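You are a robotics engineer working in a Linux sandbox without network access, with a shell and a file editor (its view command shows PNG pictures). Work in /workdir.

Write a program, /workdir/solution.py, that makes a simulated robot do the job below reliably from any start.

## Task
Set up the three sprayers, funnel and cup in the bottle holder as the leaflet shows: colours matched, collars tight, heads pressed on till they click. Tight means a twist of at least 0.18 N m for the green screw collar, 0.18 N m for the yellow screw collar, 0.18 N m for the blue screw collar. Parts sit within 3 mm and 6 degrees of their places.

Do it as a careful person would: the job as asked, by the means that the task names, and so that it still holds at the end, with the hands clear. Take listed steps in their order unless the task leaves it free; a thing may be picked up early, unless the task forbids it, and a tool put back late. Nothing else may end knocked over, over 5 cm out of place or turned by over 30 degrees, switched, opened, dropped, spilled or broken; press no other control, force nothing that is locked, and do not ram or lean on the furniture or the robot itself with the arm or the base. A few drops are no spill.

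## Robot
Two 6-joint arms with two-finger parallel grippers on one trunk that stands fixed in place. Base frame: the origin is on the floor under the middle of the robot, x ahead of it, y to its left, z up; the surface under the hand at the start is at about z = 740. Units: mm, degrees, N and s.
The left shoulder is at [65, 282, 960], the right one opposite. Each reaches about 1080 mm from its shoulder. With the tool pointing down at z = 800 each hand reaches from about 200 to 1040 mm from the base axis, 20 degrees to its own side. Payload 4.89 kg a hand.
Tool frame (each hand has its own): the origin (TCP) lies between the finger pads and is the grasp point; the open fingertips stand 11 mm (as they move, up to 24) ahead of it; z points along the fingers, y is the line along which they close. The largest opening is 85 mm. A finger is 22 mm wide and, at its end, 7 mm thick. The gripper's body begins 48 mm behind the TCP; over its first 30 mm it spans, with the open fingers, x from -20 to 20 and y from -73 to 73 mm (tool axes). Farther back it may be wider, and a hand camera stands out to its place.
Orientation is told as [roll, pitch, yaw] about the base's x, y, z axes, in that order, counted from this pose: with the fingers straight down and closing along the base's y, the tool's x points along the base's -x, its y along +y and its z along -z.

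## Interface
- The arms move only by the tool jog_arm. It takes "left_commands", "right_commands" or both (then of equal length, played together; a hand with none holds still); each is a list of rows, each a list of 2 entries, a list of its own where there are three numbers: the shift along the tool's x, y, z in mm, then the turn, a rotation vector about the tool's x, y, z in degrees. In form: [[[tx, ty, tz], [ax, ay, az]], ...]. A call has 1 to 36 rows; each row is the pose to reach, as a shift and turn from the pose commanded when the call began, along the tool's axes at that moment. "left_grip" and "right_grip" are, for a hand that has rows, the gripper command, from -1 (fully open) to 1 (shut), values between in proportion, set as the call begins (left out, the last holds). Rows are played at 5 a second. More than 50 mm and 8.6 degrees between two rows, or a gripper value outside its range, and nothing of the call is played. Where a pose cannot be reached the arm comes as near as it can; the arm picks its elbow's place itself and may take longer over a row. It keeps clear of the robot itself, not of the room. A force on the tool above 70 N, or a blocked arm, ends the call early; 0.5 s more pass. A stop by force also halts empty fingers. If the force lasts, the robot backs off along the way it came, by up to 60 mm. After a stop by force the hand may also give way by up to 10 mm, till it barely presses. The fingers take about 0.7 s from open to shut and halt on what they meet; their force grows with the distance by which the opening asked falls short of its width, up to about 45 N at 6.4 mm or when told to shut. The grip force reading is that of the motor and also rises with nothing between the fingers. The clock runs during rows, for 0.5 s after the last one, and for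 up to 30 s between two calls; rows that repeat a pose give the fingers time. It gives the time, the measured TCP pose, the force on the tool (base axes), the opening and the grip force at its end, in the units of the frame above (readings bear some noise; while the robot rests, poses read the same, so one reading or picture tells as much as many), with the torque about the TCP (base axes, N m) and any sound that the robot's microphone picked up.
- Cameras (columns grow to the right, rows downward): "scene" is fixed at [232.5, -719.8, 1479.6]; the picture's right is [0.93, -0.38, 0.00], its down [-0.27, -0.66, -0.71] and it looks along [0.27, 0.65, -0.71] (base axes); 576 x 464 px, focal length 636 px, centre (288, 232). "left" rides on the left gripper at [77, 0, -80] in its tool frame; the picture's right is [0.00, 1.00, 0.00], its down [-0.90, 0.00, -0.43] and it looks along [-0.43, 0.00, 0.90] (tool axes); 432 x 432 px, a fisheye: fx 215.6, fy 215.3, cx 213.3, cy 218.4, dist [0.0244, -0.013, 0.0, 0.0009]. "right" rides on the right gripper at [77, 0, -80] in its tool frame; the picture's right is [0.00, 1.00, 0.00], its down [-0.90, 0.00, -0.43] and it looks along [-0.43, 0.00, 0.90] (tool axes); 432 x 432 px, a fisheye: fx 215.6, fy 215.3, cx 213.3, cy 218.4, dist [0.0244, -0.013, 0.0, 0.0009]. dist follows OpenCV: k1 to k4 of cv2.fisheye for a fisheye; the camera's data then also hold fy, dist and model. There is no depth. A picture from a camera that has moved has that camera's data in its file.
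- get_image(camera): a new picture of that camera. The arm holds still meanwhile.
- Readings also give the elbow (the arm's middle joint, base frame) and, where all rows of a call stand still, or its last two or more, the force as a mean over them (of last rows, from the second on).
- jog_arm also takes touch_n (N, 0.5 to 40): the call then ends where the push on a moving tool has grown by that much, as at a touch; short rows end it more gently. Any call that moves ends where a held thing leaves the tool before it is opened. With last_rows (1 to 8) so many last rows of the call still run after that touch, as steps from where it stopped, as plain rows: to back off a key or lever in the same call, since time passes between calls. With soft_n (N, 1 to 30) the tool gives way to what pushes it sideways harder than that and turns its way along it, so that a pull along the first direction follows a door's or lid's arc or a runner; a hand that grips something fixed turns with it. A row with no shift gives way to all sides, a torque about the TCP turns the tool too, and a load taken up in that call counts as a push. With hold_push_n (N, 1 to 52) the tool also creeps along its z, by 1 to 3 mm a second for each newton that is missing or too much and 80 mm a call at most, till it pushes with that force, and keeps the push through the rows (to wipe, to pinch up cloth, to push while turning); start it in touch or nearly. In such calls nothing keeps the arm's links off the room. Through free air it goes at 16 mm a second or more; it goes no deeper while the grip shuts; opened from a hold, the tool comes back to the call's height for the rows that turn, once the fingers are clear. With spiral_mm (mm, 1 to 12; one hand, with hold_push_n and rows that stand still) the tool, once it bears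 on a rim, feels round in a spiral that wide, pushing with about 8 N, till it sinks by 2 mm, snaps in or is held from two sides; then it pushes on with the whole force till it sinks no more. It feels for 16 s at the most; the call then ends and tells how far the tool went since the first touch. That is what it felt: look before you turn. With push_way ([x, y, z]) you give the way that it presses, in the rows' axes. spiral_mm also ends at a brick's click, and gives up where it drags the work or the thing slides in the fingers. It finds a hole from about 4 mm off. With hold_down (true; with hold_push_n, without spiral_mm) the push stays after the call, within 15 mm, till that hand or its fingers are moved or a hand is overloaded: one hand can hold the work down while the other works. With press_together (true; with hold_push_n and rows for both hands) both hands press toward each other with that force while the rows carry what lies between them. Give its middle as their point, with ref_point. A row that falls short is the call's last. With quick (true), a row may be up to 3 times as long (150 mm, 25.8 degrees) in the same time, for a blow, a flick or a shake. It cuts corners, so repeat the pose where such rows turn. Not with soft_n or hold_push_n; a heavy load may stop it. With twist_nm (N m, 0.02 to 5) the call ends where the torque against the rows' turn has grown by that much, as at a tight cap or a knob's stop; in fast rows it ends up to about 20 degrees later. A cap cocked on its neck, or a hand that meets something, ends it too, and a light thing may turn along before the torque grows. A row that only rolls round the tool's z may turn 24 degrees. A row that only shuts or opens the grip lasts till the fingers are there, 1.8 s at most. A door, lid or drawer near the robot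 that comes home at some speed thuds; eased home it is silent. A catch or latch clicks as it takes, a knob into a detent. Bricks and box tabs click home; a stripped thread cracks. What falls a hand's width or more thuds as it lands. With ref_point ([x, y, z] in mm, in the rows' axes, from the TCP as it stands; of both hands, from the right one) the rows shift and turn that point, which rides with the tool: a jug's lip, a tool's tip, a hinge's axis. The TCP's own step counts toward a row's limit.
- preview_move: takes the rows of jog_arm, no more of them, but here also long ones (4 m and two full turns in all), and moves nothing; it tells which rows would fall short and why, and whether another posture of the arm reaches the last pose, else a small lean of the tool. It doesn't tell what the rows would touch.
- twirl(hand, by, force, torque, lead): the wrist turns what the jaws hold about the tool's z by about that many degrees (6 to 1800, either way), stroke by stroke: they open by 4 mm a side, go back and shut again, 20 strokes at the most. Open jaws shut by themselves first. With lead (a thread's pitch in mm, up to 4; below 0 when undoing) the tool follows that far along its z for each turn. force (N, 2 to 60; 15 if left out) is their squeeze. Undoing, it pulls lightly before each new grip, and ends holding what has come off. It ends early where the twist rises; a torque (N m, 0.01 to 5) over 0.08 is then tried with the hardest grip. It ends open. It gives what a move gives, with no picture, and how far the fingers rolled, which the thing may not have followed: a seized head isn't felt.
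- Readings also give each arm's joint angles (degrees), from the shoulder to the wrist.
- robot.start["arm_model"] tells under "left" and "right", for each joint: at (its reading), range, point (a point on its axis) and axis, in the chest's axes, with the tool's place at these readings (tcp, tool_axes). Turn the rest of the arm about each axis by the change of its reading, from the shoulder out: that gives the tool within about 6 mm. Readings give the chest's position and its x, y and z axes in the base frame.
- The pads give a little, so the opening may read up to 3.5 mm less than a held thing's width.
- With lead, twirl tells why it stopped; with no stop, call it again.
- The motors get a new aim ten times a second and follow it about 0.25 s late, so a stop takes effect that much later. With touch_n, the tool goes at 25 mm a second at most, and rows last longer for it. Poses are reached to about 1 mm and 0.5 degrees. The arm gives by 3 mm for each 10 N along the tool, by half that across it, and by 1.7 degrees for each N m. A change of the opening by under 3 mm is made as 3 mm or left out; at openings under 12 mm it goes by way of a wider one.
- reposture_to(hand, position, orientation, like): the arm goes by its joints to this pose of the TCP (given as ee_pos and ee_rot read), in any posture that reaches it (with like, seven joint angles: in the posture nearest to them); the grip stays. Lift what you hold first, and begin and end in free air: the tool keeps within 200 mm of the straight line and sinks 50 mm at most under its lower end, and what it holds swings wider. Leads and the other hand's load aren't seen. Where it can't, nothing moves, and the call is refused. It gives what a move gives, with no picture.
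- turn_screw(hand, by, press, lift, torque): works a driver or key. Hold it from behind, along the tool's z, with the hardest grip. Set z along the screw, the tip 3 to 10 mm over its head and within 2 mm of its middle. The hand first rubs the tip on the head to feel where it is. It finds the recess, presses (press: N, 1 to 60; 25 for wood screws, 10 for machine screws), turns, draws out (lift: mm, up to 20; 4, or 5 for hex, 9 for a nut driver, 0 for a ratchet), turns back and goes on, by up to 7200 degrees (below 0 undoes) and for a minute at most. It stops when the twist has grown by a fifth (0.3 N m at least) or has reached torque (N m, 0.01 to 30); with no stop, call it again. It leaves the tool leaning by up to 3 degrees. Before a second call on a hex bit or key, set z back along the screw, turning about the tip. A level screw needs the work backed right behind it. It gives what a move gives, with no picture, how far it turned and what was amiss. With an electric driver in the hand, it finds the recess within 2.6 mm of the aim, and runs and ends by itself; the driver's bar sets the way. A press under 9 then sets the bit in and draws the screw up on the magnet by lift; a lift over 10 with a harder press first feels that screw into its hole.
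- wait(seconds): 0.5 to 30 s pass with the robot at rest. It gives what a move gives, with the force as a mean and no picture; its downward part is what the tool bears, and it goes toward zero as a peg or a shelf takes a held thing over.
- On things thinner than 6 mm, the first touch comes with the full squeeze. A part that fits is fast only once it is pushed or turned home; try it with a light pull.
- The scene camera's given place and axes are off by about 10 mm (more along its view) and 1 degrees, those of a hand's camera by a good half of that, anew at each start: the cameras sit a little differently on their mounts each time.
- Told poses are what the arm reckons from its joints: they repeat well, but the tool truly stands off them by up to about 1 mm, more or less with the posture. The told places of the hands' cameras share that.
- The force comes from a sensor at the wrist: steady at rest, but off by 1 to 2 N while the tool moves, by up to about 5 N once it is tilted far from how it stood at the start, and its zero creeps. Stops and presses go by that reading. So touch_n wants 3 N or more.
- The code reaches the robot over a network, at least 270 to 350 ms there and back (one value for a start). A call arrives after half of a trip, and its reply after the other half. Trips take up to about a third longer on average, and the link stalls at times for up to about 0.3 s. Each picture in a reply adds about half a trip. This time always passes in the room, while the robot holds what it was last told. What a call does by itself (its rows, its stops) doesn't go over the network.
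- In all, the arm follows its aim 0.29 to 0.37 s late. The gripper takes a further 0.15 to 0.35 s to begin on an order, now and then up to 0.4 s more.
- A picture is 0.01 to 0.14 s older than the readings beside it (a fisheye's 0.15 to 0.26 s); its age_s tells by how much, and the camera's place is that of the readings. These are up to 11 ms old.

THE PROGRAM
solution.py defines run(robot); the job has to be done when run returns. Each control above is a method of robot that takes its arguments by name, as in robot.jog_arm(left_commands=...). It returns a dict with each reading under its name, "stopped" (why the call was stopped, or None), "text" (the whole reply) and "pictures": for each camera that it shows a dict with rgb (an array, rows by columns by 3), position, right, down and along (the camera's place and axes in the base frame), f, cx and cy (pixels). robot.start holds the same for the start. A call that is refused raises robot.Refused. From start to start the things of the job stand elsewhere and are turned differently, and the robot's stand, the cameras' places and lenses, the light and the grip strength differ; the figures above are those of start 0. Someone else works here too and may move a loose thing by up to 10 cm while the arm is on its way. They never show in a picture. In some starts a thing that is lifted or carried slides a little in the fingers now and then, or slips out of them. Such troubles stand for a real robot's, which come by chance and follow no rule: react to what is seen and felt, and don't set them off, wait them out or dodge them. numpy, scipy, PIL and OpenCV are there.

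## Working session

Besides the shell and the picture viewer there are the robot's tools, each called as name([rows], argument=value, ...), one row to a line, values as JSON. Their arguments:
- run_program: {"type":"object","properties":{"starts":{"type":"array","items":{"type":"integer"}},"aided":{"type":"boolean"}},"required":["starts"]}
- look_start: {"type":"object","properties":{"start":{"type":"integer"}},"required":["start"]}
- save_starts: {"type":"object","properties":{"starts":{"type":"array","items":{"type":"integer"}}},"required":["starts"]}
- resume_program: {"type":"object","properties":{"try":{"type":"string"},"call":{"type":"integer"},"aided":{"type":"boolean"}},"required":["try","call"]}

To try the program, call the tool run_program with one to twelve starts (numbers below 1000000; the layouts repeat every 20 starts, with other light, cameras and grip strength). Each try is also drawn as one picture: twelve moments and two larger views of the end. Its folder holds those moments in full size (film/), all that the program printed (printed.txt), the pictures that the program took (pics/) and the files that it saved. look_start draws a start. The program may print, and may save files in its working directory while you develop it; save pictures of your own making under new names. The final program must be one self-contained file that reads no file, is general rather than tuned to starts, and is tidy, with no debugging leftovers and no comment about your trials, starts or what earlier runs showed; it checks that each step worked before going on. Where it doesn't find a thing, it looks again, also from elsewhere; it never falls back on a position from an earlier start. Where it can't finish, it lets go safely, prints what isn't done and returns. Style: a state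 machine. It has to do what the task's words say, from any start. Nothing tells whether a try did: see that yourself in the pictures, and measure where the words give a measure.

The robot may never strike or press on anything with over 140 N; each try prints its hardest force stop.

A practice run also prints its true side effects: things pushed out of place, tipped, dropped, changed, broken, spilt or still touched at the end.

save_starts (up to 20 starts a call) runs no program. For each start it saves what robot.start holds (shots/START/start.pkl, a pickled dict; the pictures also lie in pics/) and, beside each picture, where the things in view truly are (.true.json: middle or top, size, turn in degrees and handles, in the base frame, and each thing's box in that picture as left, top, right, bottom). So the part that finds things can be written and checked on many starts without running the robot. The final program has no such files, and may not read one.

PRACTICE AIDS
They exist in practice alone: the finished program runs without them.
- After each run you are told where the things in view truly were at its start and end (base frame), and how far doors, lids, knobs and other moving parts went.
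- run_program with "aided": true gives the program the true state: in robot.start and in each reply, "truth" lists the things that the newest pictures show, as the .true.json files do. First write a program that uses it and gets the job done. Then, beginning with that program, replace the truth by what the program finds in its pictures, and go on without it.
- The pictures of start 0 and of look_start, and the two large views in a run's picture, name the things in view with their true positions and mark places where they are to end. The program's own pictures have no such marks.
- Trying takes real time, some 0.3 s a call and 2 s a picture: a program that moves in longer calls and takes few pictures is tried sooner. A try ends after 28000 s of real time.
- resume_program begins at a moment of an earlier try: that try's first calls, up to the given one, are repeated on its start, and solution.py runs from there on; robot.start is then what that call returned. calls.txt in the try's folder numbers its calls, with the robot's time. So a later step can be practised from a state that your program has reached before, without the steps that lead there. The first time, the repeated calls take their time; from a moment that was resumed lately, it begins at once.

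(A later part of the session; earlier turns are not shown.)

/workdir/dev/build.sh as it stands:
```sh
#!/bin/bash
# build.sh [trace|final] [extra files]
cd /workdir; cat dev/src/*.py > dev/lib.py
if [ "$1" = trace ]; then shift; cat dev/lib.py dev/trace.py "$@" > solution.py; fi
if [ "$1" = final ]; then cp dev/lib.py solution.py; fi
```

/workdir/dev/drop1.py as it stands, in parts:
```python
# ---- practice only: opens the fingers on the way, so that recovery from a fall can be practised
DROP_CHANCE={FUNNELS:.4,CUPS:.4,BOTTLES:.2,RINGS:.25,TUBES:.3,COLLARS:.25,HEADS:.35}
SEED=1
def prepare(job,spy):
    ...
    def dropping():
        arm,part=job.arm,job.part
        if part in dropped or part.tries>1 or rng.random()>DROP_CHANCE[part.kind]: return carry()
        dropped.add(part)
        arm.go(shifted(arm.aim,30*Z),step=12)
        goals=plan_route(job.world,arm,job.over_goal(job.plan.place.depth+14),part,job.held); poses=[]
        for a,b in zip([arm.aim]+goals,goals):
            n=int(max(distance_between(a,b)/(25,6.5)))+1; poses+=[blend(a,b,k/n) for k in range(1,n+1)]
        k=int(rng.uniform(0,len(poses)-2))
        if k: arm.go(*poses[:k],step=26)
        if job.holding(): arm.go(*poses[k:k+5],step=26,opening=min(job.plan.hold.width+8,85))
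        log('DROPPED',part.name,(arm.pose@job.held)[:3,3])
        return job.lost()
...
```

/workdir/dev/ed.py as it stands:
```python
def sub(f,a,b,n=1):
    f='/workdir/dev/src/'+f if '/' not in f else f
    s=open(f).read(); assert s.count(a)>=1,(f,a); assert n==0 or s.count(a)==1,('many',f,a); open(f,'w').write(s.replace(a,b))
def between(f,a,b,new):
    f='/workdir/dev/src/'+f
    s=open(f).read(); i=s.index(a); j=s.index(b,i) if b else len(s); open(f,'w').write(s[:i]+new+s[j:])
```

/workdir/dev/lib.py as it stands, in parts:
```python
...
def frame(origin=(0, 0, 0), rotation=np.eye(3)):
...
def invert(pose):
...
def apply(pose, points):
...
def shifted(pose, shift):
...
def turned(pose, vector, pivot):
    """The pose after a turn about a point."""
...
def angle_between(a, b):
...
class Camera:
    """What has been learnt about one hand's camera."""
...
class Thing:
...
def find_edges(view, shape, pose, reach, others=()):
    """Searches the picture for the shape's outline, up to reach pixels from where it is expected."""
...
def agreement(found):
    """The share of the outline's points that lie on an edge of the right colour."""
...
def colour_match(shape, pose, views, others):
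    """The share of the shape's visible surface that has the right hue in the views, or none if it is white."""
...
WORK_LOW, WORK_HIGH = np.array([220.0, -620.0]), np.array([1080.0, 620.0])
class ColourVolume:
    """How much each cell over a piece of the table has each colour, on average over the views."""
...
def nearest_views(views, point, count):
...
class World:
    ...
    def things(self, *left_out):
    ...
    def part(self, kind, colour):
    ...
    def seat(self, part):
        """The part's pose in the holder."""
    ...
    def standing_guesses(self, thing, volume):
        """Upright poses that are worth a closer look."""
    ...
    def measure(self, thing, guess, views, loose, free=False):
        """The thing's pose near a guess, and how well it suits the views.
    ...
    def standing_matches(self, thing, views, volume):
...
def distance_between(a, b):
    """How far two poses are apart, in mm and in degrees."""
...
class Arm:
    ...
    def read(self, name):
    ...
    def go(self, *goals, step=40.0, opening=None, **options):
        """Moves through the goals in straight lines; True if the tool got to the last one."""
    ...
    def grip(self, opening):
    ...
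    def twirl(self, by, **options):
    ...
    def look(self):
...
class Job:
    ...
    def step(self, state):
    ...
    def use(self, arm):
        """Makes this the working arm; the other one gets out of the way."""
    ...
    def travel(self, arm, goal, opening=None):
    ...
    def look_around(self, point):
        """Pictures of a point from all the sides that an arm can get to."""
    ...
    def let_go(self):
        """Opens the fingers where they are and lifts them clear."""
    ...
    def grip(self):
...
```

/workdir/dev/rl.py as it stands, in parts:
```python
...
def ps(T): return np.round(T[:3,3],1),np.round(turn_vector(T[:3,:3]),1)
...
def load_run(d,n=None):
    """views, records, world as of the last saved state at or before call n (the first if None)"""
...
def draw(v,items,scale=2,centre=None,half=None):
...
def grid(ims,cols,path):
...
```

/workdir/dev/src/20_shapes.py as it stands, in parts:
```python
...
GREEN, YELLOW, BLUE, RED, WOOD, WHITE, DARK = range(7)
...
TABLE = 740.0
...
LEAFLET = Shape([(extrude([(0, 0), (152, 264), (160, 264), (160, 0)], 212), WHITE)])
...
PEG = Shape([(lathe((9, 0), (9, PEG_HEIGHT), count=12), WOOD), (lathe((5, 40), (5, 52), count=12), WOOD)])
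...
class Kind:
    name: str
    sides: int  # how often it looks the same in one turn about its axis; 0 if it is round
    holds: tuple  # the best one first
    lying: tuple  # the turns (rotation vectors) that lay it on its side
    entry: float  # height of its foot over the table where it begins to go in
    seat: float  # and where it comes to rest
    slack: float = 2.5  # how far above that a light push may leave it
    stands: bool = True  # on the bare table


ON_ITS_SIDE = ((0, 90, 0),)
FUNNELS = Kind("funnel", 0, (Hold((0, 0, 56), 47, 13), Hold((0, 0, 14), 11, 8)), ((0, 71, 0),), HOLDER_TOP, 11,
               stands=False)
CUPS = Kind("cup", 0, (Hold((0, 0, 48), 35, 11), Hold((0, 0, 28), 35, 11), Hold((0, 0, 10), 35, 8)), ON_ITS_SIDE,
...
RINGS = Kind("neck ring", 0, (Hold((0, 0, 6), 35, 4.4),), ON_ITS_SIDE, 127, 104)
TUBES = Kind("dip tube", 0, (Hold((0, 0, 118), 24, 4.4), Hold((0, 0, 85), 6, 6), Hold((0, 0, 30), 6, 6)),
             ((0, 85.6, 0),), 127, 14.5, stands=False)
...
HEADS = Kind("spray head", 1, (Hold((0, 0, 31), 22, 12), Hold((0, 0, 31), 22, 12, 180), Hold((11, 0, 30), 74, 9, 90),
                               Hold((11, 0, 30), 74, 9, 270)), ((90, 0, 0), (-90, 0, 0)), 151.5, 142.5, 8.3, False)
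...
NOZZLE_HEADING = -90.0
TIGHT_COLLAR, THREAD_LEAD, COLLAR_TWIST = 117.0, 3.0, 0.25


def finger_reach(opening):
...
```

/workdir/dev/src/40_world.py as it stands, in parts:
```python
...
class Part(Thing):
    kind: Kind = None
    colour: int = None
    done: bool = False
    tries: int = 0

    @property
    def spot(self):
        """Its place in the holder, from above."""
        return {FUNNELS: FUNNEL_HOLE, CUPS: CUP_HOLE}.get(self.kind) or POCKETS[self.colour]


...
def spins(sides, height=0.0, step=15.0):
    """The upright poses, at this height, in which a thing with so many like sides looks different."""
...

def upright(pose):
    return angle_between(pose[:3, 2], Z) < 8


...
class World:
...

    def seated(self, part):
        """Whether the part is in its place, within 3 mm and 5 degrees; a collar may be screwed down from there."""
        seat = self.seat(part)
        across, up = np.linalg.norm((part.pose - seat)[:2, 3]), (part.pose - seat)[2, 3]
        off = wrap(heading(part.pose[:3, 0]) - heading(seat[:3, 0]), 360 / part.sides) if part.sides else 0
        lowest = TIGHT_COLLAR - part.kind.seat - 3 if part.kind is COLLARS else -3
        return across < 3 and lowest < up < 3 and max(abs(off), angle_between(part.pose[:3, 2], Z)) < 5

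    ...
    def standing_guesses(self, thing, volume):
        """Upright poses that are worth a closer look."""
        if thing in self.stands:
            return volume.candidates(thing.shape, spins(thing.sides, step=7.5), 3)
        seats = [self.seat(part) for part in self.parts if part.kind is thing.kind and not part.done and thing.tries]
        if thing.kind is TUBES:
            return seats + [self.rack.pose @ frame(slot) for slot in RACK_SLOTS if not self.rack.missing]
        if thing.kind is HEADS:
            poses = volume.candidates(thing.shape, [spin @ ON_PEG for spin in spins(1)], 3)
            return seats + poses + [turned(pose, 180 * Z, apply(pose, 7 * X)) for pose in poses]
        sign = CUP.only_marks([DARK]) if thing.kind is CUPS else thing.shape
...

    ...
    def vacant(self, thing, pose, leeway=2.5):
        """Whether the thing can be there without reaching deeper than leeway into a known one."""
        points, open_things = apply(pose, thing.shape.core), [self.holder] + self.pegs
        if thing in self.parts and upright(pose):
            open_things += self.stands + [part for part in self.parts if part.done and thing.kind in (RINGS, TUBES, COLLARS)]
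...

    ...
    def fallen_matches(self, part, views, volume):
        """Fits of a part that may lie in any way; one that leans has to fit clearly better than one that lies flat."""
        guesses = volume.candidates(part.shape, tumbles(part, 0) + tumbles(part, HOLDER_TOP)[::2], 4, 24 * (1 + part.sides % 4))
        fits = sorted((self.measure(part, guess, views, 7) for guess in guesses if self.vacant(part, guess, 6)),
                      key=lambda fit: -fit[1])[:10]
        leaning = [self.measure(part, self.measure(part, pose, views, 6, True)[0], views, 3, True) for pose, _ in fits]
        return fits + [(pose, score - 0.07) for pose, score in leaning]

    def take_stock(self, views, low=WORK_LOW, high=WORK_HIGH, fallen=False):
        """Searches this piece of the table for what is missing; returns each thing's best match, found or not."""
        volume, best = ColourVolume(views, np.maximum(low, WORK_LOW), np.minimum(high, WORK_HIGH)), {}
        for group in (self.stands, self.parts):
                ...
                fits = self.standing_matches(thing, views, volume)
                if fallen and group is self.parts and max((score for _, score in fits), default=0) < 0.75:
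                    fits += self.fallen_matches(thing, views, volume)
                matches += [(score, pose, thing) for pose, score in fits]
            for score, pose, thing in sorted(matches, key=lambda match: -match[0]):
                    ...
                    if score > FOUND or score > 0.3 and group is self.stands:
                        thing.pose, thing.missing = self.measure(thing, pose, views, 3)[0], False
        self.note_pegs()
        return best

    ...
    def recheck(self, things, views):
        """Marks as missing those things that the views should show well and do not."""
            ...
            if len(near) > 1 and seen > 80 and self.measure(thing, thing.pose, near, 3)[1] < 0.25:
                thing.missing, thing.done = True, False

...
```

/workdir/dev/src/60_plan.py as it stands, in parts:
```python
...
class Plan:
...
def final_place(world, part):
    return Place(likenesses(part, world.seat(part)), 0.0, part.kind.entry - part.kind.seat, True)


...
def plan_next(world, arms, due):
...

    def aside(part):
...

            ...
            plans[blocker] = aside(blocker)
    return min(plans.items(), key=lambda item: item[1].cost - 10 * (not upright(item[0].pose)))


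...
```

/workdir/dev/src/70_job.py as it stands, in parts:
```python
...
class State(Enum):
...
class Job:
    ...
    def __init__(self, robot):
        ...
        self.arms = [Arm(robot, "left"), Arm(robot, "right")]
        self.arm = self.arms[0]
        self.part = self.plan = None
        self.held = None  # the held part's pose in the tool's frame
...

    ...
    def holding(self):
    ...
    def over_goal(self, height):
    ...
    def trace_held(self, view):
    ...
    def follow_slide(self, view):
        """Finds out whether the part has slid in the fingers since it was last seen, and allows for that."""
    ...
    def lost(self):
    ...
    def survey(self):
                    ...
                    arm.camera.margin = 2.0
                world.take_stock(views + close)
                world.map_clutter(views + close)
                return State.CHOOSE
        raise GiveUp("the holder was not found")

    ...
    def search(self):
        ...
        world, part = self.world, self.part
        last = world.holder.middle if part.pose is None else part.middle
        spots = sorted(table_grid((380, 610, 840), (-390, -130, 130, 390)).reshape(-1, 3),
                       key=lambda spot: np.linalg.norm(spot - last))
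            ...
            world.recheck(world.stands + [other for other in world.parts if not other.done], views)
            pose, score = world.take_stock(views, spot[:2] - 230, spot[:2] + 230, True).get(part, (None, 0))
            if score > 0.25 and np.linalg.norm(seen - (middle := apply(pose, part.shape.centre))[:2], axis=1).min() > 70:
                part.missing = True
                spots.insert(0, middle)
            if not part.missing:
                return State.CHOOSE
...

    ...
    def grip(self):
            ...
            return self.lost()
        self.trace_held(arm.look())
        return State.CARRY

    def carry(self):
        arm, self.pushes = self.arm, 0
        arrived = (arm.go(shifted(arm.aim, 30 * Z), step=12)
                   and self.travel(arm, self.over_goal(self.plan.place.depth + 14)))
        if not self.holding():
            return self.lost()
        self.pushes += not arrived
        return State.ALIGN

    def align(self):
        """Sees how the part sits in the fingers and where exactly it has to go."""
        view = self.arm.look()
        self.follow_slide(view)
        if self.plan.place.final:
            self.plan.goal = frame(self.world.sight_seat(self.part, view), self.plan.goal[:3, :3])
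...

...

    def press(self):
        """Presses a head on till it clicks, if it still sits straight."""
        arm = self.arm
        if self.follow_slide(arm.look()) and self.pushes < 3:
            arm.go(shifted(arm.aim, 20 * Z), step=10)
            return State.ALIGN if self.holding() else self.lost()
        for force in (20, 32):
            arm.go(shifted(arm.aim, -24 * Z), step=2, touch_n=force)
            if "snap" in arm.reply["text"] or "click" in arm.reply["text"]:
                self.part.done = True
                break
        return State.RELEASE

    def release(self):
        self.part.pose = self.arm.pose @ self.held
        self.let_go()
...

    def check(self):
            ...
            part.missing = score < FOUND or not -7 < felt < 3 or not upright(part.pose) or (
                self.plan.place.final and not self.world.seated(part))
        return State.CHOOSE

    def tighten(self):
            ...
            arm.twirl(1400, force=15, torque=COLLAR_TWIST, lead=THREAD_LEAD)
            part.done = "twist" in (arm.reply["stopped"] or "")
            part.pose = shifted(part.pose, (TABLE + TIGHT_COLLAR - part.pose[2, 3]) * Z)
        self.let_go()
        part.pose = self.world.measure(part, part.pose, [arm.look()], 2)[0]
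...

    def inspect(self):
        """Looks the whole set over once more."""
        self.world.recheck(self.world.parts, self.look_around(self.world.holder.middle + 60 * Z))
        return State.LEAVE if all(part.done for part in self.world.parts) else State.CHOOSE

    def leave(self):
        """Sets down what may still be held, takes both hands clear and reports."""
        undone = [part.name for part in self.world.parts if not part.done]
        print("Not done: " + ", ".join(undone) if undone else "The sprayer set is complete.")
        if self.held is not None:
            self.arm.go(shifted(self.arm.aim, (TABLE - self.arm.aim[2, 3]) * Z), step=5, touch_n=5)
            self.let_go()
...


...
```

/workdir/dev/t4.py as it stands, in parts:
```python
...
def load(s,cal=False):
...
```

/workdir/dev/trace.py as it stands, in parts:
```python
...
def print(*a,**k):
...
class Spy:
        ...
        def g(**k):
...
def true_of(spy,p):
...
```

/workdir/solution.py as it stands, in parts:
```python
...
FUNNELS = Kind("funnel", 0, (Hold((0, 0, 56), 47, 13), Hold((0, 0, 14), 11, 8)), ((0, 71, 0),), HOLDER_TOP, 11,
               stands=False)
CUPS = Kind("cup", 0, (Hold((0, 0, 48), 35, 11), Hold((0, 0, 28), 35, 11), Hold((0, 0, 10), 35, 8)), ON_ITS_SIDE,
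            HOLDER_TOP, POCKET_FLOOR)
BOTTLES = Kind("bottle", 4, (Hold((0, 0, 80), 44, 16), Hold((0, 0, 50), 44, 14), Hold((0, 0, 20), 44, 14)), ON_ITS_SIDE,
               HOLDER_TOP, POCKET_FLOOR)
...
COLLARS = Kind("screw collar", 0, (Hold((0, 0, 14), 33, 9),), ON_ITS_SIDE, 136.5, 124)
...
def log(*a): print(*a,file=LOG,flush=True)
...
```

View /workdir/v/a.png

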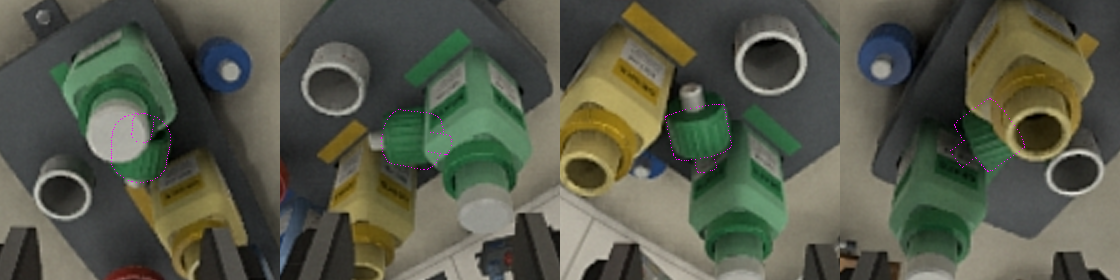

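```bash
cd /workdir/dev; cat > /tmp/v.py <<'E'
from rl import *
run='../runs/015_start14'
V,R,W=load_run(run); ring=W.part(RINGS,YELLOW); cup=W.parts[1]
ims=[]
for p,c in ((ring,frame([340,-5,740])),(cup,frame([490,-341,740]))):
    m=apply(c,p.shape.centre); pose,s=W.measure(p,c,V[:22],4); vs=nearest_views(V[:22],m,4)
    print(p.name,s,[round(np.linalg.norm(v.eye-m)) for v in vs],colour_match(p.shape,pose,vs,W.things()),[round(agreement([find_edges(v,p.shape,pose,2,W.things())]),2) for v in vs])
    ims+=[draw(v,[(p.shape,pose)],4,m,32) for v in vs]
grid(ims,4,'/workdir/v/a.png')
vol=ColourVolume(V[:22],WORK_LOW,WORK_HIGH)
for p in (ring,cup):
    print([(g[:3,3].round().tolist(),round(s,2)) for g,s in W.standing_matches(p,V[:22],vol)])
    print([g[:3,3].round().tolist() for g in W.standing_guesses(p,vol)])
E
export PYTHONPATH=$PYTHONPATH:/workdir/dev; python3 /tmp/v.py
```

```text
yellow neck ring 0.8443390861425782 [394, 395, 431, 438] 0.9908256880733946 [0.83, 0.81, 0.04, 0.0]
cup 0.4440416207082192 [346, 356, 364, 364] 0.9909815456610652 [0.29, 0.34, 0.7, 0.19]
[([340.0, -5.0, 740.0], np.float64(0.84)), ([526.0, -181.0, 740.0], np.float64(0.64)), ([234.0, 255.0, 740.0], np.float64(0.07)), ([234.0, 255.0, 740.0], np.float64(0.07)), ([638.0, -97.0, 780.0], np.float64(0.06))]
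[[340.0, -5.0, 740.0], [526.0, -182.0, 740.0], [850.0, -242.0, 740.0], [235.0, 256.0, 740.0], [235.0, 256.0, 740.0], [637.0, -98.0, 780.0]]
[([491.0, -341.0, 740.0], np.float64(0.44)), ([236.0, -38.0, 740.0], np.float64(0.04)), ([1066.0, -608.0, 740.0], np.float64(0.0))]
[[490.0, -341.0, 740.0], [235.0, -38.0, 740.0], [874.0, -590.0, 740.0], [886.0, -119.0, 740.0], [1066.0, -608.0, 740.0], [859.0, -401.0, 740.0]]
```

View /workdir/v/a.png

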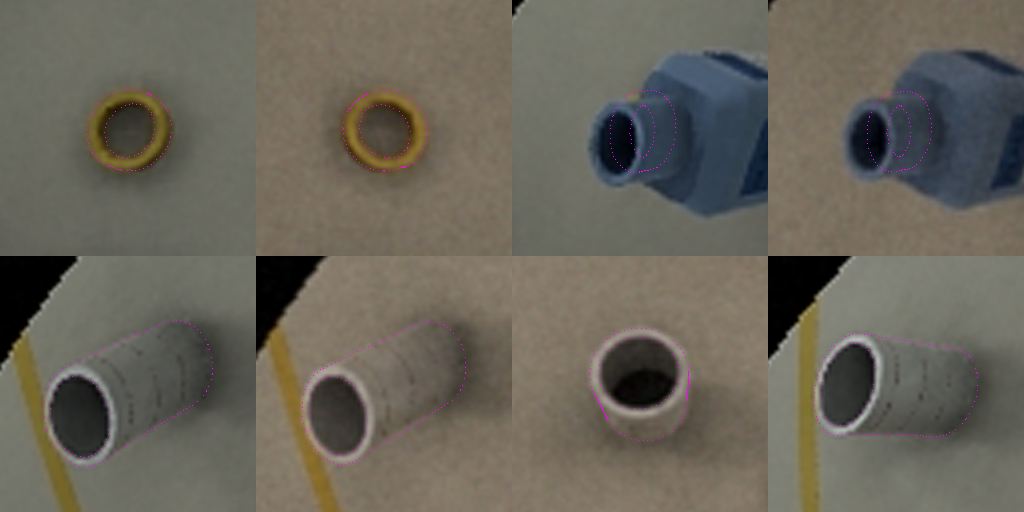

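```bash
cd /workdir/dev && cat > /tmp/e.py <<'E'
from ed import *
sub('40_world.py','''    tries: int = 0
''','''    tries: int = 0
    rolled: float = 0.0  # how far it has been screwed on, in degrees
    doubts: tuple = ()  # places where it was expected and then not seen
''')
sub('40_world.py','''    def take_stock(self, views, low=WORK_LOW, high=WORK_HIGH, fallen=False):
        """Searches this piece of the table for what is missing; returns each thing's best match, found or not."""
''','''    def take_stock(self, views, low=WORK_LOW, high=WORK_HIGH, fallen=None):
        """Searches this piece of the table for what is missing; returns each thing's best match, found or not.

        All are taken to stand upright, but for the part that is named as fallen.
        """
''')
sub('40_world.py','''                if fallen and group is self.parts and max((score for _, score in fits), default=0) < 0.75:
                    fits += self.fallen_matches(thing, views, volume)
''','''                if thing is fallen and max((score for _, score in fits), default=0) < 0.75:
                    fits += self.fallen_matches(thing, views, volume)
''')
sub('40_world.py','''        return fits + [(pose, score - 0.07) for pose, score in leaning]
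''','''        return [(pose, score - 0.12 * sum(np.linalg.norm(apply(pose, part.shape.centre) - doubt) < 15 for doubt in part.doubts))
                for pose, score in fits + [(pose, score - 0.07) for pose, score in leaning]]
''')
sub('70_job.py','''                world.take_stock(views + close)
''','''                world.take_stock(views + close)
                if any(thing.missing for thing in world.stands + world.parts):
                    world.take_stock(views + close)  # it is known by now what hides what
''')
sub('70_job.py','''spot[:2] + 230, True).get''','''spot[:2] + 230, fallen).get''')
sub('70_job.py','''        last = world.holder.middle if part.pose is None else part.middle
''','''        last, fallen = (world.holder.middle, None) if part.pose is None else (part.middle, part)
''')
sub('70_job.py','''            part.missing = True
            return State.CHOOSE
        moved,''','''            part.missing, part.doubts = True, part.doubts + (part.middle,)
            return State.CHOOSE
        moved,''')
sub('60_plan.py','''    return min(plans.items(), key=lambda item: item[1].cost - 10 * (not upright(item[0].pose)))
''','''    if all(np.isinf(plan.cost) for plan in plans.values()):
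        plans.update({other: aside(other) for other in world.parts if not other.done and other not in plans
                      and any(np.linalg.norm(other.middle - part.middle) < 110 for part in plans)})
    return min(plans.items(), key=lambda item: item[1].cost - 10 * (not upright(item[0].pose)))
''')
sub('70_job.py','''            part.done = "twist" in (arm.reply["stopped"] or "")
            part.pose = shifted(part.pose, (TABLE + TIGHT_COLLAR - part.pose[2, 3]) * Z)
''','''            part.rolled += arm.reply["fingers rolled"]
            firm = "rose to the torque" in (arm.reply["stopped"] or "")
            part.done = firm and part.rolled > FEWEST_DEGREES
            if part.done:
                part.pose = shifted(part.pose, (TABLE + TIGHT_COLLAR - part.pose[2, 3]) * Z)
            elif firm:
                print(f"The {part.name} has jammed on its thread.")
                arm.twirl(-part.rolled - 120, force=30, lead=-THREAD_LEAD)
                part.rolled, part.missing = 0.0, True
''')
sub('20_shapes.py','''TIGHT_COLLAR, THREAD_LEAD, COLLAR_TWIST = 117.0, 3.0, 0.25
''','''TIGHT_COLLAR, THREAD_LEAD, COLLAR_TWIST = 117.0, 3.0, 0.25
FEWEST_DEGREES = 500  # a collar that is firm after less of a turn sits askew
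''')
E
export PYTHONPATH=$PYTHONPATH:/workdir/dev; python3 /tmp/e.py; grep -n -E "^(PRESS|ALIGN|CHOOSE|TIGHTEN)" -A1 ../runs/015_start19/log.txt | grep "#" | tail -12 | cut -c1-120; ls ../runs/015_start19/*.pkl | tail -8; cat dbg.py | head -30; sed -n 1,40p ../runs/015_start19/calls.txt | tail -3
```

```text
359-   #195 picture 68 left
371-   #200 jog_arm left 4 {'left_grip': -0.1254396248534584} t 513.3 [680.2, 0.7, 927.3] [0.0, 0.1, -30.0] F [-0.2, 0.4
395-   #215 picture 73 right
407-   #220 jog_arm right 4 {'right_grip': -0.1254396248534584} t 618.4 [678.3, -90.0, 926.4] [0.0, 0.0, 14.7] F [0.4, 0
431-   #235 picture 78 left
443-   #240 jog_arm left 4 {'left_grip': -0.1254396248534584} t 725.3 [679.2, 90.4, 927.8] [-0.2, 0.1, -15.0] F [-0.3, 0
466-   #254 picture 83 right
471-   #256 picture 84 right
493-   #268 picture 88 right
497-   #270 picture 89 right
519-   #282 picture 93 right
524-   #284 picture 94 right
../runs/015_start19/state205.pkl
../runs/015_start19/state219.pkl
../runs/015_start19/state225.pkl
../runs/015_start19/state239.pkl
../runs/015_start19/state245.pkl
../runs/015_start19/state260.pkl
../runs/015_start19/state274.pkl
../runs/015_start19/state288.pkl


import pickle
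np.set_printoptions(precision=2,suppress=True,linewidth=200)
def P(x,y,z=740,yaw=0): return frame((x,y,z),turn((0,0,yaw)))
def ps(T): return np.round(T[:3,3],2),np.round(turn_vector(T[:3,:3]),2)
def show(a,tag='',text=False):
    r=a.reply; h=a.side
    print(tag,'t',r['time'],r[h+'_ee_pos'],r[h+'_ee_rot'],'F',r[h+'_contact_force'],'T',r[h+'_torque'],'op',r[h+'_opening'],r[h+'_gripper_force'],'stop',r['stopped'])
    if text: print('   TEXT',[l for l in r['text'].split('\n') if not l.startswith(('left','right','chest','time','truth'))])
def snap(a,name):
    r=a.robot.get_image(camera=a.side); p=r['pictures'][a.side]
    pickle.dump({'pictures':{a.side:p},'opening':a.opening,'truth':r.get('truth')},open(name+'.pkl','wb')); cv2.imwrite(name+'.png',p['rgb'][...,::-1])
    return View(p,a.camera,a.opening)
CAMS0={'left': ([[0.999942, 0.008064, 0.007193, -3.960482], [-0.008115, 0.999942, 0.007089, -0.800903], [-0.007135, -0.007147, 0.999949, 0.106122], [0.0, 0.0, 0.0, 1.0]], [0.0171, -0.1684]), 'right': ([[0.999983, 0.004817, -0.003212, 4.763189], [-0.004774, 0.9999, 0.013287, -3.000921], [0.003276, -0.013271, 0.999907, 0.255635], [0.0, 0.0, 0.0, 1.0]], [0.0433, -0.1642])}
def arms0(robot):
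    A=[Arm(robot,'left'),Arm(robot,'right')]
    for a in A: a.camera=Camera(np.array(CAMS0[a.side][0]),np.array(CAMS0[a.side][1]),2.)
    return A
38 90.9 s jog_arm
39 91.3 s get_image
40 95.9 s jog_arm
```

```bash
cd /workdir/dev && cat > mkresume.py <<'E'
# mkresume.py RUN n : python text that restores the job's world as of saved state n
import sys,pickle,base64,zlib
from rl import *
V,R,W=load_run(sys.argv[1]); S=pickle.load(open(sys.argv[1]+'/state%03d.pkl'%int(sys.argv[2]),'rb'))
print('import base64,zlib\nSAVED=pickle.loads(zlib.decompress(base64.b64decode(%r)))'%base64.b64encode(zlib.compress(pickle.dumps(S))))
print('''
class NoClutter:
    def gap(s,points,limit): return limit
def restore(job):
    W=job.world
    for a in job.arms: a.camera=Camera(*SAVED['cams'][a.side],2.)
    for t in [W.holder]+W.stands+W.parts:
        t.pose,t.missing,done=SAVED['things'][t.name]
        if done is not None: t.done=done; t.tries=int(done)
    W.leaflets=[Thing('leaflet',LEAFLET,p,missing=False) for p in SAVED['leaflets']]; W.pegs=[Thing('peg',PEG,p,missing=False) for p in SAVED['pegs']]; W.clutter=NoClutter()
''')
E
cat > x_tilt.py <<'E'
def prepare(job,spy):
    restore(job); s=State.CHOOSE; spy.state='x'
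    while s is not State.PRESS: s=job.step(s)
    arm,part=job.arm,job.part
    def tr(tag):
        arm.look(); t=true_of(spy,part); print(tag,t and (t['centre'],t['yaw'],t['tilt']),arm.reply['text'].count('snap'),arm.read('contact_force'),arm.read('torque'))
    tr('before'); tool=arm.aim; foot=(tool@job.held)[:3,3]
    arm.go(turned(tool,8*tool[:3,1],foot+5*Z),step=2); tr('turned')
    for f in (20,32):
        arm.go(shifted(arm.aim,-24*Z),step=2,touch_n=f)
        if 'snap' in arm.reply['text']: break
    tr('pressed'); pressed=arm.aim; job.part.pose=arm.pose@job.held; held=job.held; job.let_go(); tr('released')
    views=job.look_around(job.world.holder.middle+60*Z); pose,sc=job.world.measure(part,job.plan.goal,views,3,True); pose,sc=job.world.measure(part,pose,views,2,True)
    print('measured',ps(pose),angle_between(pose[:3,2],Z),sc,'goal',ps(job.plan.goal)); part.pose=pose
    job.use(arm); tool=pose@job.plan.grasp; job.travel(arm,shifted(tool,40*Z),job.plan.opening); arm.go(tool,step=5,touch_n=6); arm.grip(0); tr('regripped')
    goal=frame(pose[:3,3],job.plan.goal[:3,:3])@job.plan.grasp
    arm.go(goal,step=1); tr('straight'); arm.go(shifted(arm.aim,-10*Z),step=2,touch_n=20); tr('pushed'); job.let_go(); tr('released')
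    return State.DONE
E
python3 mkresume.py ../runs/015_start19 274 > /tmp/res.py && bash build.sh trace /tmp/res.py dev/x_tilt.py
```

```text
(no output)
```

resume_program(try="015_start19", call=274, aided=true)

```text
start 19: the program ran to its end; ended at 935 s after 38 calls; force stops 0; side effects: none; picture: runs/016_start19/film.png
truly, at the start (base frame, mm): green bottle middle [508.0, -57.0, 800.0], turned 17.0 degrees; green neck ring middle [584.0, 197.0, 745.0], turned 64.0 degrees; dip tube middle [637.0, 330.0, 811.0], turned -85.0 degrees; yellow bottle middle [413.0, 224.0, 800.0], turned 106.0 degrees; yellow neck ring middle [395.0, -87.0, 745.0], turned -75.0 degrees; dip tube middle [693.0, 334.0, 811.0], turned -85.0 degrees; blue bottle middle [671.0, 189.0, 800.0], turned -16.0 degrees; blue neck ring middle [491.0, 335.0, 745.0], turned -166.0 degrees; dip tube middle [750.0, 339.0, 811.0], turned -85.0 degrees; dosing cup middle [448.0, -213.0, 768.0], turned -141.0 degrees; small red funnel middle [765.0, 230.0, 771.0], turned -38.0 degrees; green screw collar middle [561.0, -170.0, 757.0], turned -34.0 degrees; green spray head middle [738.0, -263.0, 796.0], turned -85.0 degrees; yellow screw collar middle [531.0, 123.0, 757.0], turned 4.0 degrees; yellow spray head middle [588.0, -276.0, 796.0], turned -85.0 degrees; blue screw collar middle [532.0, 34.0, 757.0], turned 2.0 degrees
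truly, at the end (base frame, mm): green bottle middle [681.0, 90.0, 806.0], turned 90.0 degrees; green neck ring middle [681.0, 90.0, 849.0], turned 63.0 degrees; dip tube middle [680.0, 1.0, 816.0], turned -121.0 degrees; yellow bottle middle [680.0, 0.0, 806.0], turned 90.0 degrees; yellow neck ring middle [680.0, 0.0, 849.0], turned -75.0 degrees; dip tube middle [680.0, 91.0, 816.0], turned -117.0 degrees; blue bottle middle [680.0, -90.0, 806.0], turned 1.0 degrees; blue neck ring middle [681.0, -90.0, 849.0], turned 165.0 degrees; dip tube middle [681.0, -90.0, 816.0], turned -119.0 degrees; dosing cup middle [614.0, 45.0, 774.0], turned -126.0 degrees; small red funnel middle [613.0, -45.0, 782.0], turned -68.0 degrees; green screw collar middle [681.0, 90.0, 874.0], turned -24.0 degrees; green spray head middle [681.0, 80.0, 897.0], turned -90.0 degrees; yellow screw collar middle [680.0, 0.0, 874.0], turned -32.0 degrees; yellow spray head middle [680.0, -10.0, 897.0], turned -90.0 degrees; blue screw collar middle [680.0, -90.0, 874.0], turned -26.0 degrees
before ([680.0, 80.0, 903.0], -90.0, 1) 0 [ 1.1  0.4 -0.2] [-0.1  0.1  0. ]
turned ([680.0, 82.0, 905.0], -90.0, 9) 0 [ 0.3  0.7 -0.1] [-0.1  0.  -0. ]
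pressed ([681.0, 82.0, 900.0], -90.0, 8) 0 [ 1.   1.8 -0.2] [ 0.   0.2 -0.1]
released ([680.0, 80.0, 899.0], -90.0, 6) 0 [0.7 0.8 0.4] [-0.1  0.1 -0. ]
measured (array([680.7,  89.3, 883.2]), array([ -5.1,  -4.9, -90. ])) 6.334315434162457 0.7512667200725044 goal (array([679.9,  90.3, 882.5]), array([ -0.,   0., -90.]))
regripped ([680.0, 80.0, 899.0], -90.0, 6) 0 [0.7 0.8 0.9] [-0.1  0.1 -0. ]
straight ([681.0, 79.0, 898.0], -90.0, 0) 0 [1.1 0.8 0.5] [-0.1  0.2  0. ]
pushed ([681.0, 80.0, 896.0], -90.0, 0) 1 [-1.   3.  14.9] [-0.2  0.2 -0. ]
released ([681.0, 80.0, 897.0], -90.0, 0) 0 [0.4 0.5 0.1] [-0.1  0.1  0. ]
```

```bash
cd /workdir/dev && cat > x_tilt.py <<'E'
def prepare(job,spy):
    restore(job); s=State.CHOOSE; spy.state='x'
    while s is not State.PRESS: s=job.step(s)
    arm,part=job.arm,job.part
    def tr(tag):
        arm.look(); t=true_of(spy,part); print(tag,t and (t['centre'],t['yaw'],t['tilt']),arm.reply['text'].count('snap'),arm.read('contact_force'),arm.read('torque'))
    tr('before'); tool=arm.aim; foot=(tool@job.held)[:3,3]
    for a in (7,6,5,4,3):
        arm.go(turned(tool,a*tool[:3,1],foot+5*Z),step=2); tr('turned %d'%a)
        for f in (20,32):
            arm.go(shifted(arm.aim,-24*Z),step=2,touch_n=f)
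            if 'snap' in arm.reply['text']: break
        tr('pressed')
        if 'snap' in arm.reply['text']: break
    pressed=arm.aim; job.part.pose=arm.pose@job.held; held=job.held; job.let_go(); tr('released')
    views=job.look_around(job.world.holder.middle+60*Z); pose,sc=job.world.measure(part,job.plan.goal,views,3,True); pose,sc=job.world.measure(part,pose,views,2,True)
    print('measured',ps(pose),angle_between(pose[:3,2],Z),sc,'goal',ps(job.plan.goal)); part.pose=pose
    job.use(arm); tool=pose@job.plan.grasp; job.travel(arm,shifted(tool,40*Z),job.plan.opening); arm.go(tool,step=5,touch_n=6); arm.grip(0); tr('regripped')
    goal=frame(pose[:3,3],job.plan.goal[:3,:3])@job.plan.grasp
    arm.go(goal,step=1); tr('straight'); arm.go(shifted(arm.aim,-10*Z),step=2,touch_n=20); tr('pushed'); job.let_go(); tr('released')
    return State.DONE
E
bash build.sh trace /tmp/res.py dev/x_tilt.py
```

```text
(no output)
```

resume_program(try="015_start19", call=274, aided=true)

```text
start 19: the program ran to its end; ended at 936 s after 38 calls; force stops 0; side effects: none; picture: runs/017_start19/film.png
truly, at the start (base frame, mm): green bottle middle [508.0, -57.0, 800.0], turned 17.0 degrees; green neck ring middle [584.0, 197.0, 745.0], turned 64.0 degrees; dip tube middle [637.0, 330.0, 811.0], turned -85.0 degrees; yellow bottle middle [413.0, 224.0, 800.0], turned 106.0 degrees; yellow neck ring middle [395.0, -87.0, 745.0], turned -75.0 degrees; dip tube middle [693.0, 334.0, 811.0], turned -85.0 degrees; blue bottle middle [671.0, 189.0, 800.0], turned -16.0 degrees; blue neck ring middle [491.0, 335.0, 745.0], turned -166.0 degrees; dip tube middle [750.0, 339.0, 811.0], turned -85.0 degrees; dosing cup middle [448.0, -213.0, 768.0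], turned -141.0 degrees; small red funnel middle [765.0, 230.0, 771.0], turned -38.0 degrees; green screw collar middle [561.0, -170.0, 757.0], turned -34.0 degrees; green spray head middle [738.0, -263.0, 796.0], turned -85.0 degrees; yellow screw collar middle [531.0, 123.0, 757.0], turned 4.0 degrees; yellow spray head middle [588.0, -276.0, 796.0], turned -85.0 degrees; blue screw collar middle [532.0, 34.0, 757.0], turned 2.0 degrees
truly, at the end (base frame, mm): green bottle middle [681.0, 90.0, 806.0], turned 90.0 degrees; green neck ring middle [682.0, 90.0, 849.0], turned 62.0 degrees; yellow bottle middle [680.0, 0.0, 806.0], turned 90.0 degrees; yellow neck ring middle [680.0, 0.0, 849.0], turned -75.0 degrees; blue bottle middle [680.0, -90.0, 806.0], turned 1.0 degrees; blue neck ring middle [681.0, -90.0, 849.0], turned 165.0 degrees; dosing cup middle [614.0, 45.0, 774.0], turned -126.0 degrees; small red funnel middle [613.0, -45.0, 782.0], turned -68.0 degrees; green screw collar middle [681.0, 90.0, 874.0], turned -25.0 degrees; green spray head middle [681.0, 80.0, 897.0], turned -90.0 degrees; yellow screw collar middle [680.0, 0.0, 874.0], turned -32.0 degrees; yellow spray head middle [680.0, -10.0, 897.0], turned -90.0 degrees; blue screw collar middle [680.0, -90.0, 874.0], turned -26.0 degrees; blue spray head middle [680.0, -101.0, 897.0], turned -90.0 degrees; sprayer leaflet middle [919.0, 0.0, 873.0], turned -90.0 degrees; tube stand middle [693.0, 334.0, 801.0], turned -85.0 degrees
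before ([680.0, 80.0, 903.0], -89.0, 1) 0 [ 0.8  0.6 -0.1] [-0.1  0.1  0. ]
turned 7 ([680.0, 81.0, 905.0], -89.0, 8) 0 [ 0.9  0.6 -0.2] [-0.1  0.1 -0. ]
pressed ([681.0, 82.0, 899.0], -90.0, 7) 1 [0.8 0.9 4.6] [ 0.1  0.1 -0. ]
released ([680.0, 80.0, 899.0], -90.0, 5) 0 [0.6 0.6 0.5] [-0.1  0.1 -0. ]
measured (array([681.3,  89.4, 882.4]), array([ -4.9,  -4. , -90. ])) 5.697620004319167 0.747788009575855 goal (array([680.4,  90.3, 882.5]), array([ -0.,   0., -90.]))
regripped ([682.0, 80.0, 899.0], -90.0, 5) 0 [0.3 0.9 1.1] [-0.1  0.1  0. ]
straight ([681.0, 79.0, 898.0], -90.0, 1) 0 [0.2 0.7 0.9] [-0.1  0.1 -0. ]
pushed ([681.0, 80.0, 896.0], -90.0, 1) 0 [-2.6  1.3 17.4] [-0.2  0.2 -0. ]
released ([681.0, 80.0, 897.0], -90.0, 0) 0 [ 0.3  0.8 -0.1] [-0.1  0.   0. ]
```

```bash
cd /workdir/dev && cat > /tmp/v.py <<'E'
from rl import *
for run in sorted(glob.glob('../runs/015_*')):
    V,R,W=load_run(run,9999); views=[v for v,r in zip(V,R) if r['state']=='INSPECT'][-4:]; out=[]
    for p in W.parts:
        if p.kind is HEADS:
            pose,s=W.measure(p,W.measure(p,p.pose,views,3,True)[0],views,2,True); seat=W.seat(p)
            out.append('%.1f/%.1f s%.2f d%s'%(angle_between(pose[:3,2],Z),distance_between(pose,seat)[1],s,np.round((pose-seat)[:3,3],1)))
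    lo=min((W.measure(p,p.pose,views,3)[1],p.name) for p in W.parts if p.kind is not TUBES)
    print(run[-7:],len(views),*out,'%.2f'%lo[0],lo[1])
E
export PYTHONPATH=$PYTHONPATH:/workdir/dev; python3 /tmp/v.py
```

```text
start12 4 0.9/0.9 s0.82 d[ 0.  -0.3 -0.2] 1.1/1.1 s0.75 d[ 0.3 -0.5 -0.3] 0.9/0.9 s0.86 d[ 0.1  0.  -0.1] 0.48 green neck ring
start13 4 0.4/0.4 s0.87 d[0.3 1.3 0.6] 1.2/1.3 s0.73 d[0.4 0.5 1. ] 1.3/1.3 s0.80 d[0.3 0.6 1.7] 0.44 blue neck ring
start14 4 1.6/1.6 s0.84 d[ 1.2  0.2 -0.5] 1.2/1.2 s0.73 d[ 0.5  0.8 -0.4] 1.1/1.1 s0.85 d[ 0.4  1.  -0. ] 0.54 blue screw collar
start15 4 1.1/1.2 s0.69 d[ 1.6 -0.5 -1.7] 0.5/1.3 s0.60 d[ 0.5 -0.7 -0.9] 2.3/2.3 s0.69 d[-1.2 -1.9 -0.8] 0.42 green spray head
start16 4 1.6/1.7 s0.72 d[ 0.  -0.3  0.2] 1.2/1.2 s0.67 d[ 0.7 -0.4  0.3] 0.4/0.4 s0.78 d[ 0.4 -0.5  0.4] 0.50 blue screw collar
start17 4 0.9/1.0 s0.75 d[ 0.3 -0.3 -0.5] 0.9/1.0 s0.65 d[ 0.3 -0.7 -0.6] 1.6/1.6 s0.83 d[ 1.6 -1.  -0.7] 0.46 blue screw collar
start18 4 0.6/0.6 s0.77 d[-0.  -0.1  0. ] 1.0/1.0 s0.70 d[ 0.2 -0.  -0.2] 1.2/1.2 s0.86 d[ 0.1 -0.7 -0. ] 0.51 blue neck ring
start19 4 1.0/1.1 s0.75 d[ 0.5  0.4 -1. ] 1.1/1.2 s0.73 d[ 1.   0.  -0.8] 1.0/1.2 s0.85 d[ 1.2 -0.6 -0.4] 0.52 blue screw collar
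start20 4 1.3/1.3 s0.81 d[-0.1 -0.1 -1.1] 1.2/1.3 s0.72 d[ 1.4 -0.5 -0.8] 0.9/1.0 s0.82 d[ 1.  -0.2 -0.7] 0.47 blue screw collar
start23 4 1.0/1.1 s0.72 d[ 0.4  0.9 -0.4] 1.2/1.3 s0.69 d[ 0.6  0.1 -0.4] 0.9/1.0 s0.82 d[ 0.6 -0.2 -0.1] 0.52 yellow screw collar
start24 4 1.0/1.0 s0.76 d[ 1.4  0.3 -0.5] 0.4/0.5 s0.66 d[ 0.2  0.5 -0.3] 0.8/0.8 s0.80 d[-0.   0.6 -0. ] 0.57 blue screw collar
start27 4 1.4/1.5 s0.69 d[-0.4 -0.5  0.5] 0.6/0.6 s0.67 d[-0.1 -0.4  0.4] 1.3/1.3 s0.83 d[-0.2  0.3  0.5] 0.50 yellow screw collar
```

```bash
cd /workdir/dev && cat > /tmp/e.py <<'E'
from ed import *
sub('40_world.py','''    rolled: float = 0.0  # how far it has been screwed on, in degrees
''','''    rolled: float = 0.0  # how far a collar has been screwed on, in degrees
    clicked: bool = False  # whether a head has snapped on
''')
sub('40_world.py','''        seats = [self.seat(part) for part in self.parts if part.kind is thing.kind and not part.done and thing.tries]
''','''        seats = self.open_seats(thing)
''')
sub('40_world.py','''    def seated(self, part):''','''    def open_seats(self, part):
        """The places in the holder that this part may have got into."""
        return [self.seat(other) for other in self.parts if other.kind is part.kind and not other.done and part.tries]

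    def seated(self, part):''')
sub('40_world.py','''        fits = sorted((self.measure(part, guess, views, 7) for guess in guesses if self.vacant(part, guess, 6)),''','''        guesses += [seat @ spin for seat in self.open_seats(part) for share in (0.5, 1)
                    for spin in spins(part.sides, share * part.kind.depth)]
        fits = sorted((self.measure(part, guess, views, 7) for guess in guesses if self.vacant(part, guess, 6)),''')
sub('20_shapes.py','''    stands: bool = True  # on the bare table
''','''    stands: bool = True  # on the bare table

    @property
    def depth(self):
        return self.entry - self.seat
''')
sub('60_plan.py','part.kind.entry - part.kind.seat, True','part.kind.depth, True')
sub('40_world.py','if thing in self.parts and upright(pose):','if thing in self.parts and upright(pose, 30):')
sub('40_world.py','''def upright(pose):
    return angle_between(pose[:3, 2], Z) < 8''','''def upright(pose, limit=8.0):
    return angle_between(pose[:3, 2], Z) < limit''')
sub('40_world.py','''                        thing.pose, thing.missing = self.measure(thing, pose, views, 3)[0], False
''','''                        free = thing is fallen and thing.kind is HEADS
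                        thing.pose, thing.missing = self.measure(thing, pose, views, 3, free)[0], False
''')
sub('40_world.py','''and max(abs(off), angle_between(part.pose[:3, 2], Z)) < 5''','''and abs(off) < 5 and upright(part.pose, 5)''')
sub('70_job.py','''        self.trace_held(arm.look())
        return State.CARRY
''','''        self.trace_held(arm.look())
        self.pushes = 0
        on_its_stem = part.kind is HEADS and plan.place.final and np.all(distance_between(part.pose, plan.goal) < (7, 12))
        return State.PRESS if on_its_stem else State.CARRY
''')
sub('70_job.py','''        arm, self.pushes = self.arm, 0
''','''        arm = self.arm
''')
sub('70_job.py','''        self.pushes += not arrived
''','''        self.pushes += not arrived
''')
between('70_job.py','    def press(self):','    def release(self):','''    def press(self):
        """Sets a head straight on its stem and presses it on till it clicks."""
        part, arm = self.part, self.arm
        if self.follow_slide(arm.look()) and self.pushes < 3:
            arm.go(shifted(arm.aim, 20 * Z), step=10)
            return State.ALIGN if self.holding() else self.lost()
        arm.go(frame((arm.aim @ self.held)[:3, 3], self.plan.goal[:3, :3]) @ invert(self.held), step=2)
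        for force in (20, 32):
            arm.go(shifted(arm.aim, -24 * Z), step=2, touch_n=force)
            part.done = part.clicked = part.clicked or "snap" in arm.reply["text"] or "click" in arm.reply["text"]
            if part.done:
                break
        return State.RELEASE

''')
sub('70_job.py','''                self.plan.place.final and not self.world.seated(part))''','''                self.plan.place.final and (part.kind is HEADS or not self.world.seated(part)))''')
between('70_job.py','    def inspect(self):','    def leave(self):','''    def inspect(self):
        """Looks the whole set over once more; a head that leans is taken in hand again."""
        world = self.world
        views = self.look_around(world.holder.middle + 60 * Z)
        world.recheck(world.parts, views)
        for head in (part for part in world.parts if part.kind is HEADS and part.done):
            head.pose = world.measure(head, world.measure(head, head.pose, views, 3, True)[0], views, 2, True)[0]
            head.done = distance_between(head.pose, world.seat(head))[1] < (3.5 if head.tries < 4 else 6)
        return State.LEAVE if all(part.done for part in world.parts) else State.CHOOSE

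''')
sub('40_world.py','thing.missing, thing.done = True, False','thing.missing, thing.done = True, False')
E
export PYTHONPATH=$PYTHONPATH:/workdir/dev; python3 /tmp/e.py; grep -n "pushes" src/70_job.py
```

```text
43:        self.pushes = 0
230:        self.pushes = 0
240:        self.pushes += not arrived
254:        self.pushes += 1
260:        if place.depth and self.left_to_go() > part.kind.slack and self.pushes < 3:
268:        if self.follow_slide(arm.look()) and self.pushes < 3:
```

```bash
cd /workdir/dev && cat > /tmp/e.py <<'E'
from ed import *
between('70_job.py','    def carry(self):','    def align(self):','''    def carry(self):
        """Lifts the part and takes it over its goal; if the way is barred it tries again from higher up."""
        arm = self.arm
        self.part.rolled, self.part.clicked = 0.0, False
        for _ in range(3):
            arrived = (arm.go(shifted(arm.aim, 30 * Z), step=12)
                       and self.travel(arm, self.over_goal(self.plan.place.depth + 14)))
            if not self.holding():
                return self.lost()
            if arrived:
                break
        return State.ALIGN

''')
sub('/workdir/dev/drop1.py','k=int(rng.uniform(0,len(poses)-2))','k=int(rng.uniform(0.45,1)*(len(poses)-2)) if rng.random()<.6 else len(poses); poses.append(shifted(poses[-1],(*rng.normal(0,2,2),0)))')
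sub('/workdir/dev/drop1.py','DROP_CHANCE={FUNNELS:.4,CUPS:.4,BOTTLES:.2,RINGS:.25,TUBES:.3,COLLARS:.25,HEADS:.35}\nSEED=1','DROP_CHANCE={FUNNELS:.15,CUPS:.15,BOTTLES:.1,RINGS:.35,TUBES:.35,COLLARS:.35,HEADS:.45}\nSEED=2')
sub('/workdir/dev/drop1.py',"log('DROPPED',part.name,","log('DROPPED',part.name,'%d/%d'%(k,len(poses)),")
E
export PYTHONPATH=$PYTHONPATH:/workdir/dev; python3 /tmp/e.py; bash build.sh trace dev/drop1.py; python3 -c "import ast;ast.parse(open('/workdir/solution.py').read())"
```

```text
(no output)
```

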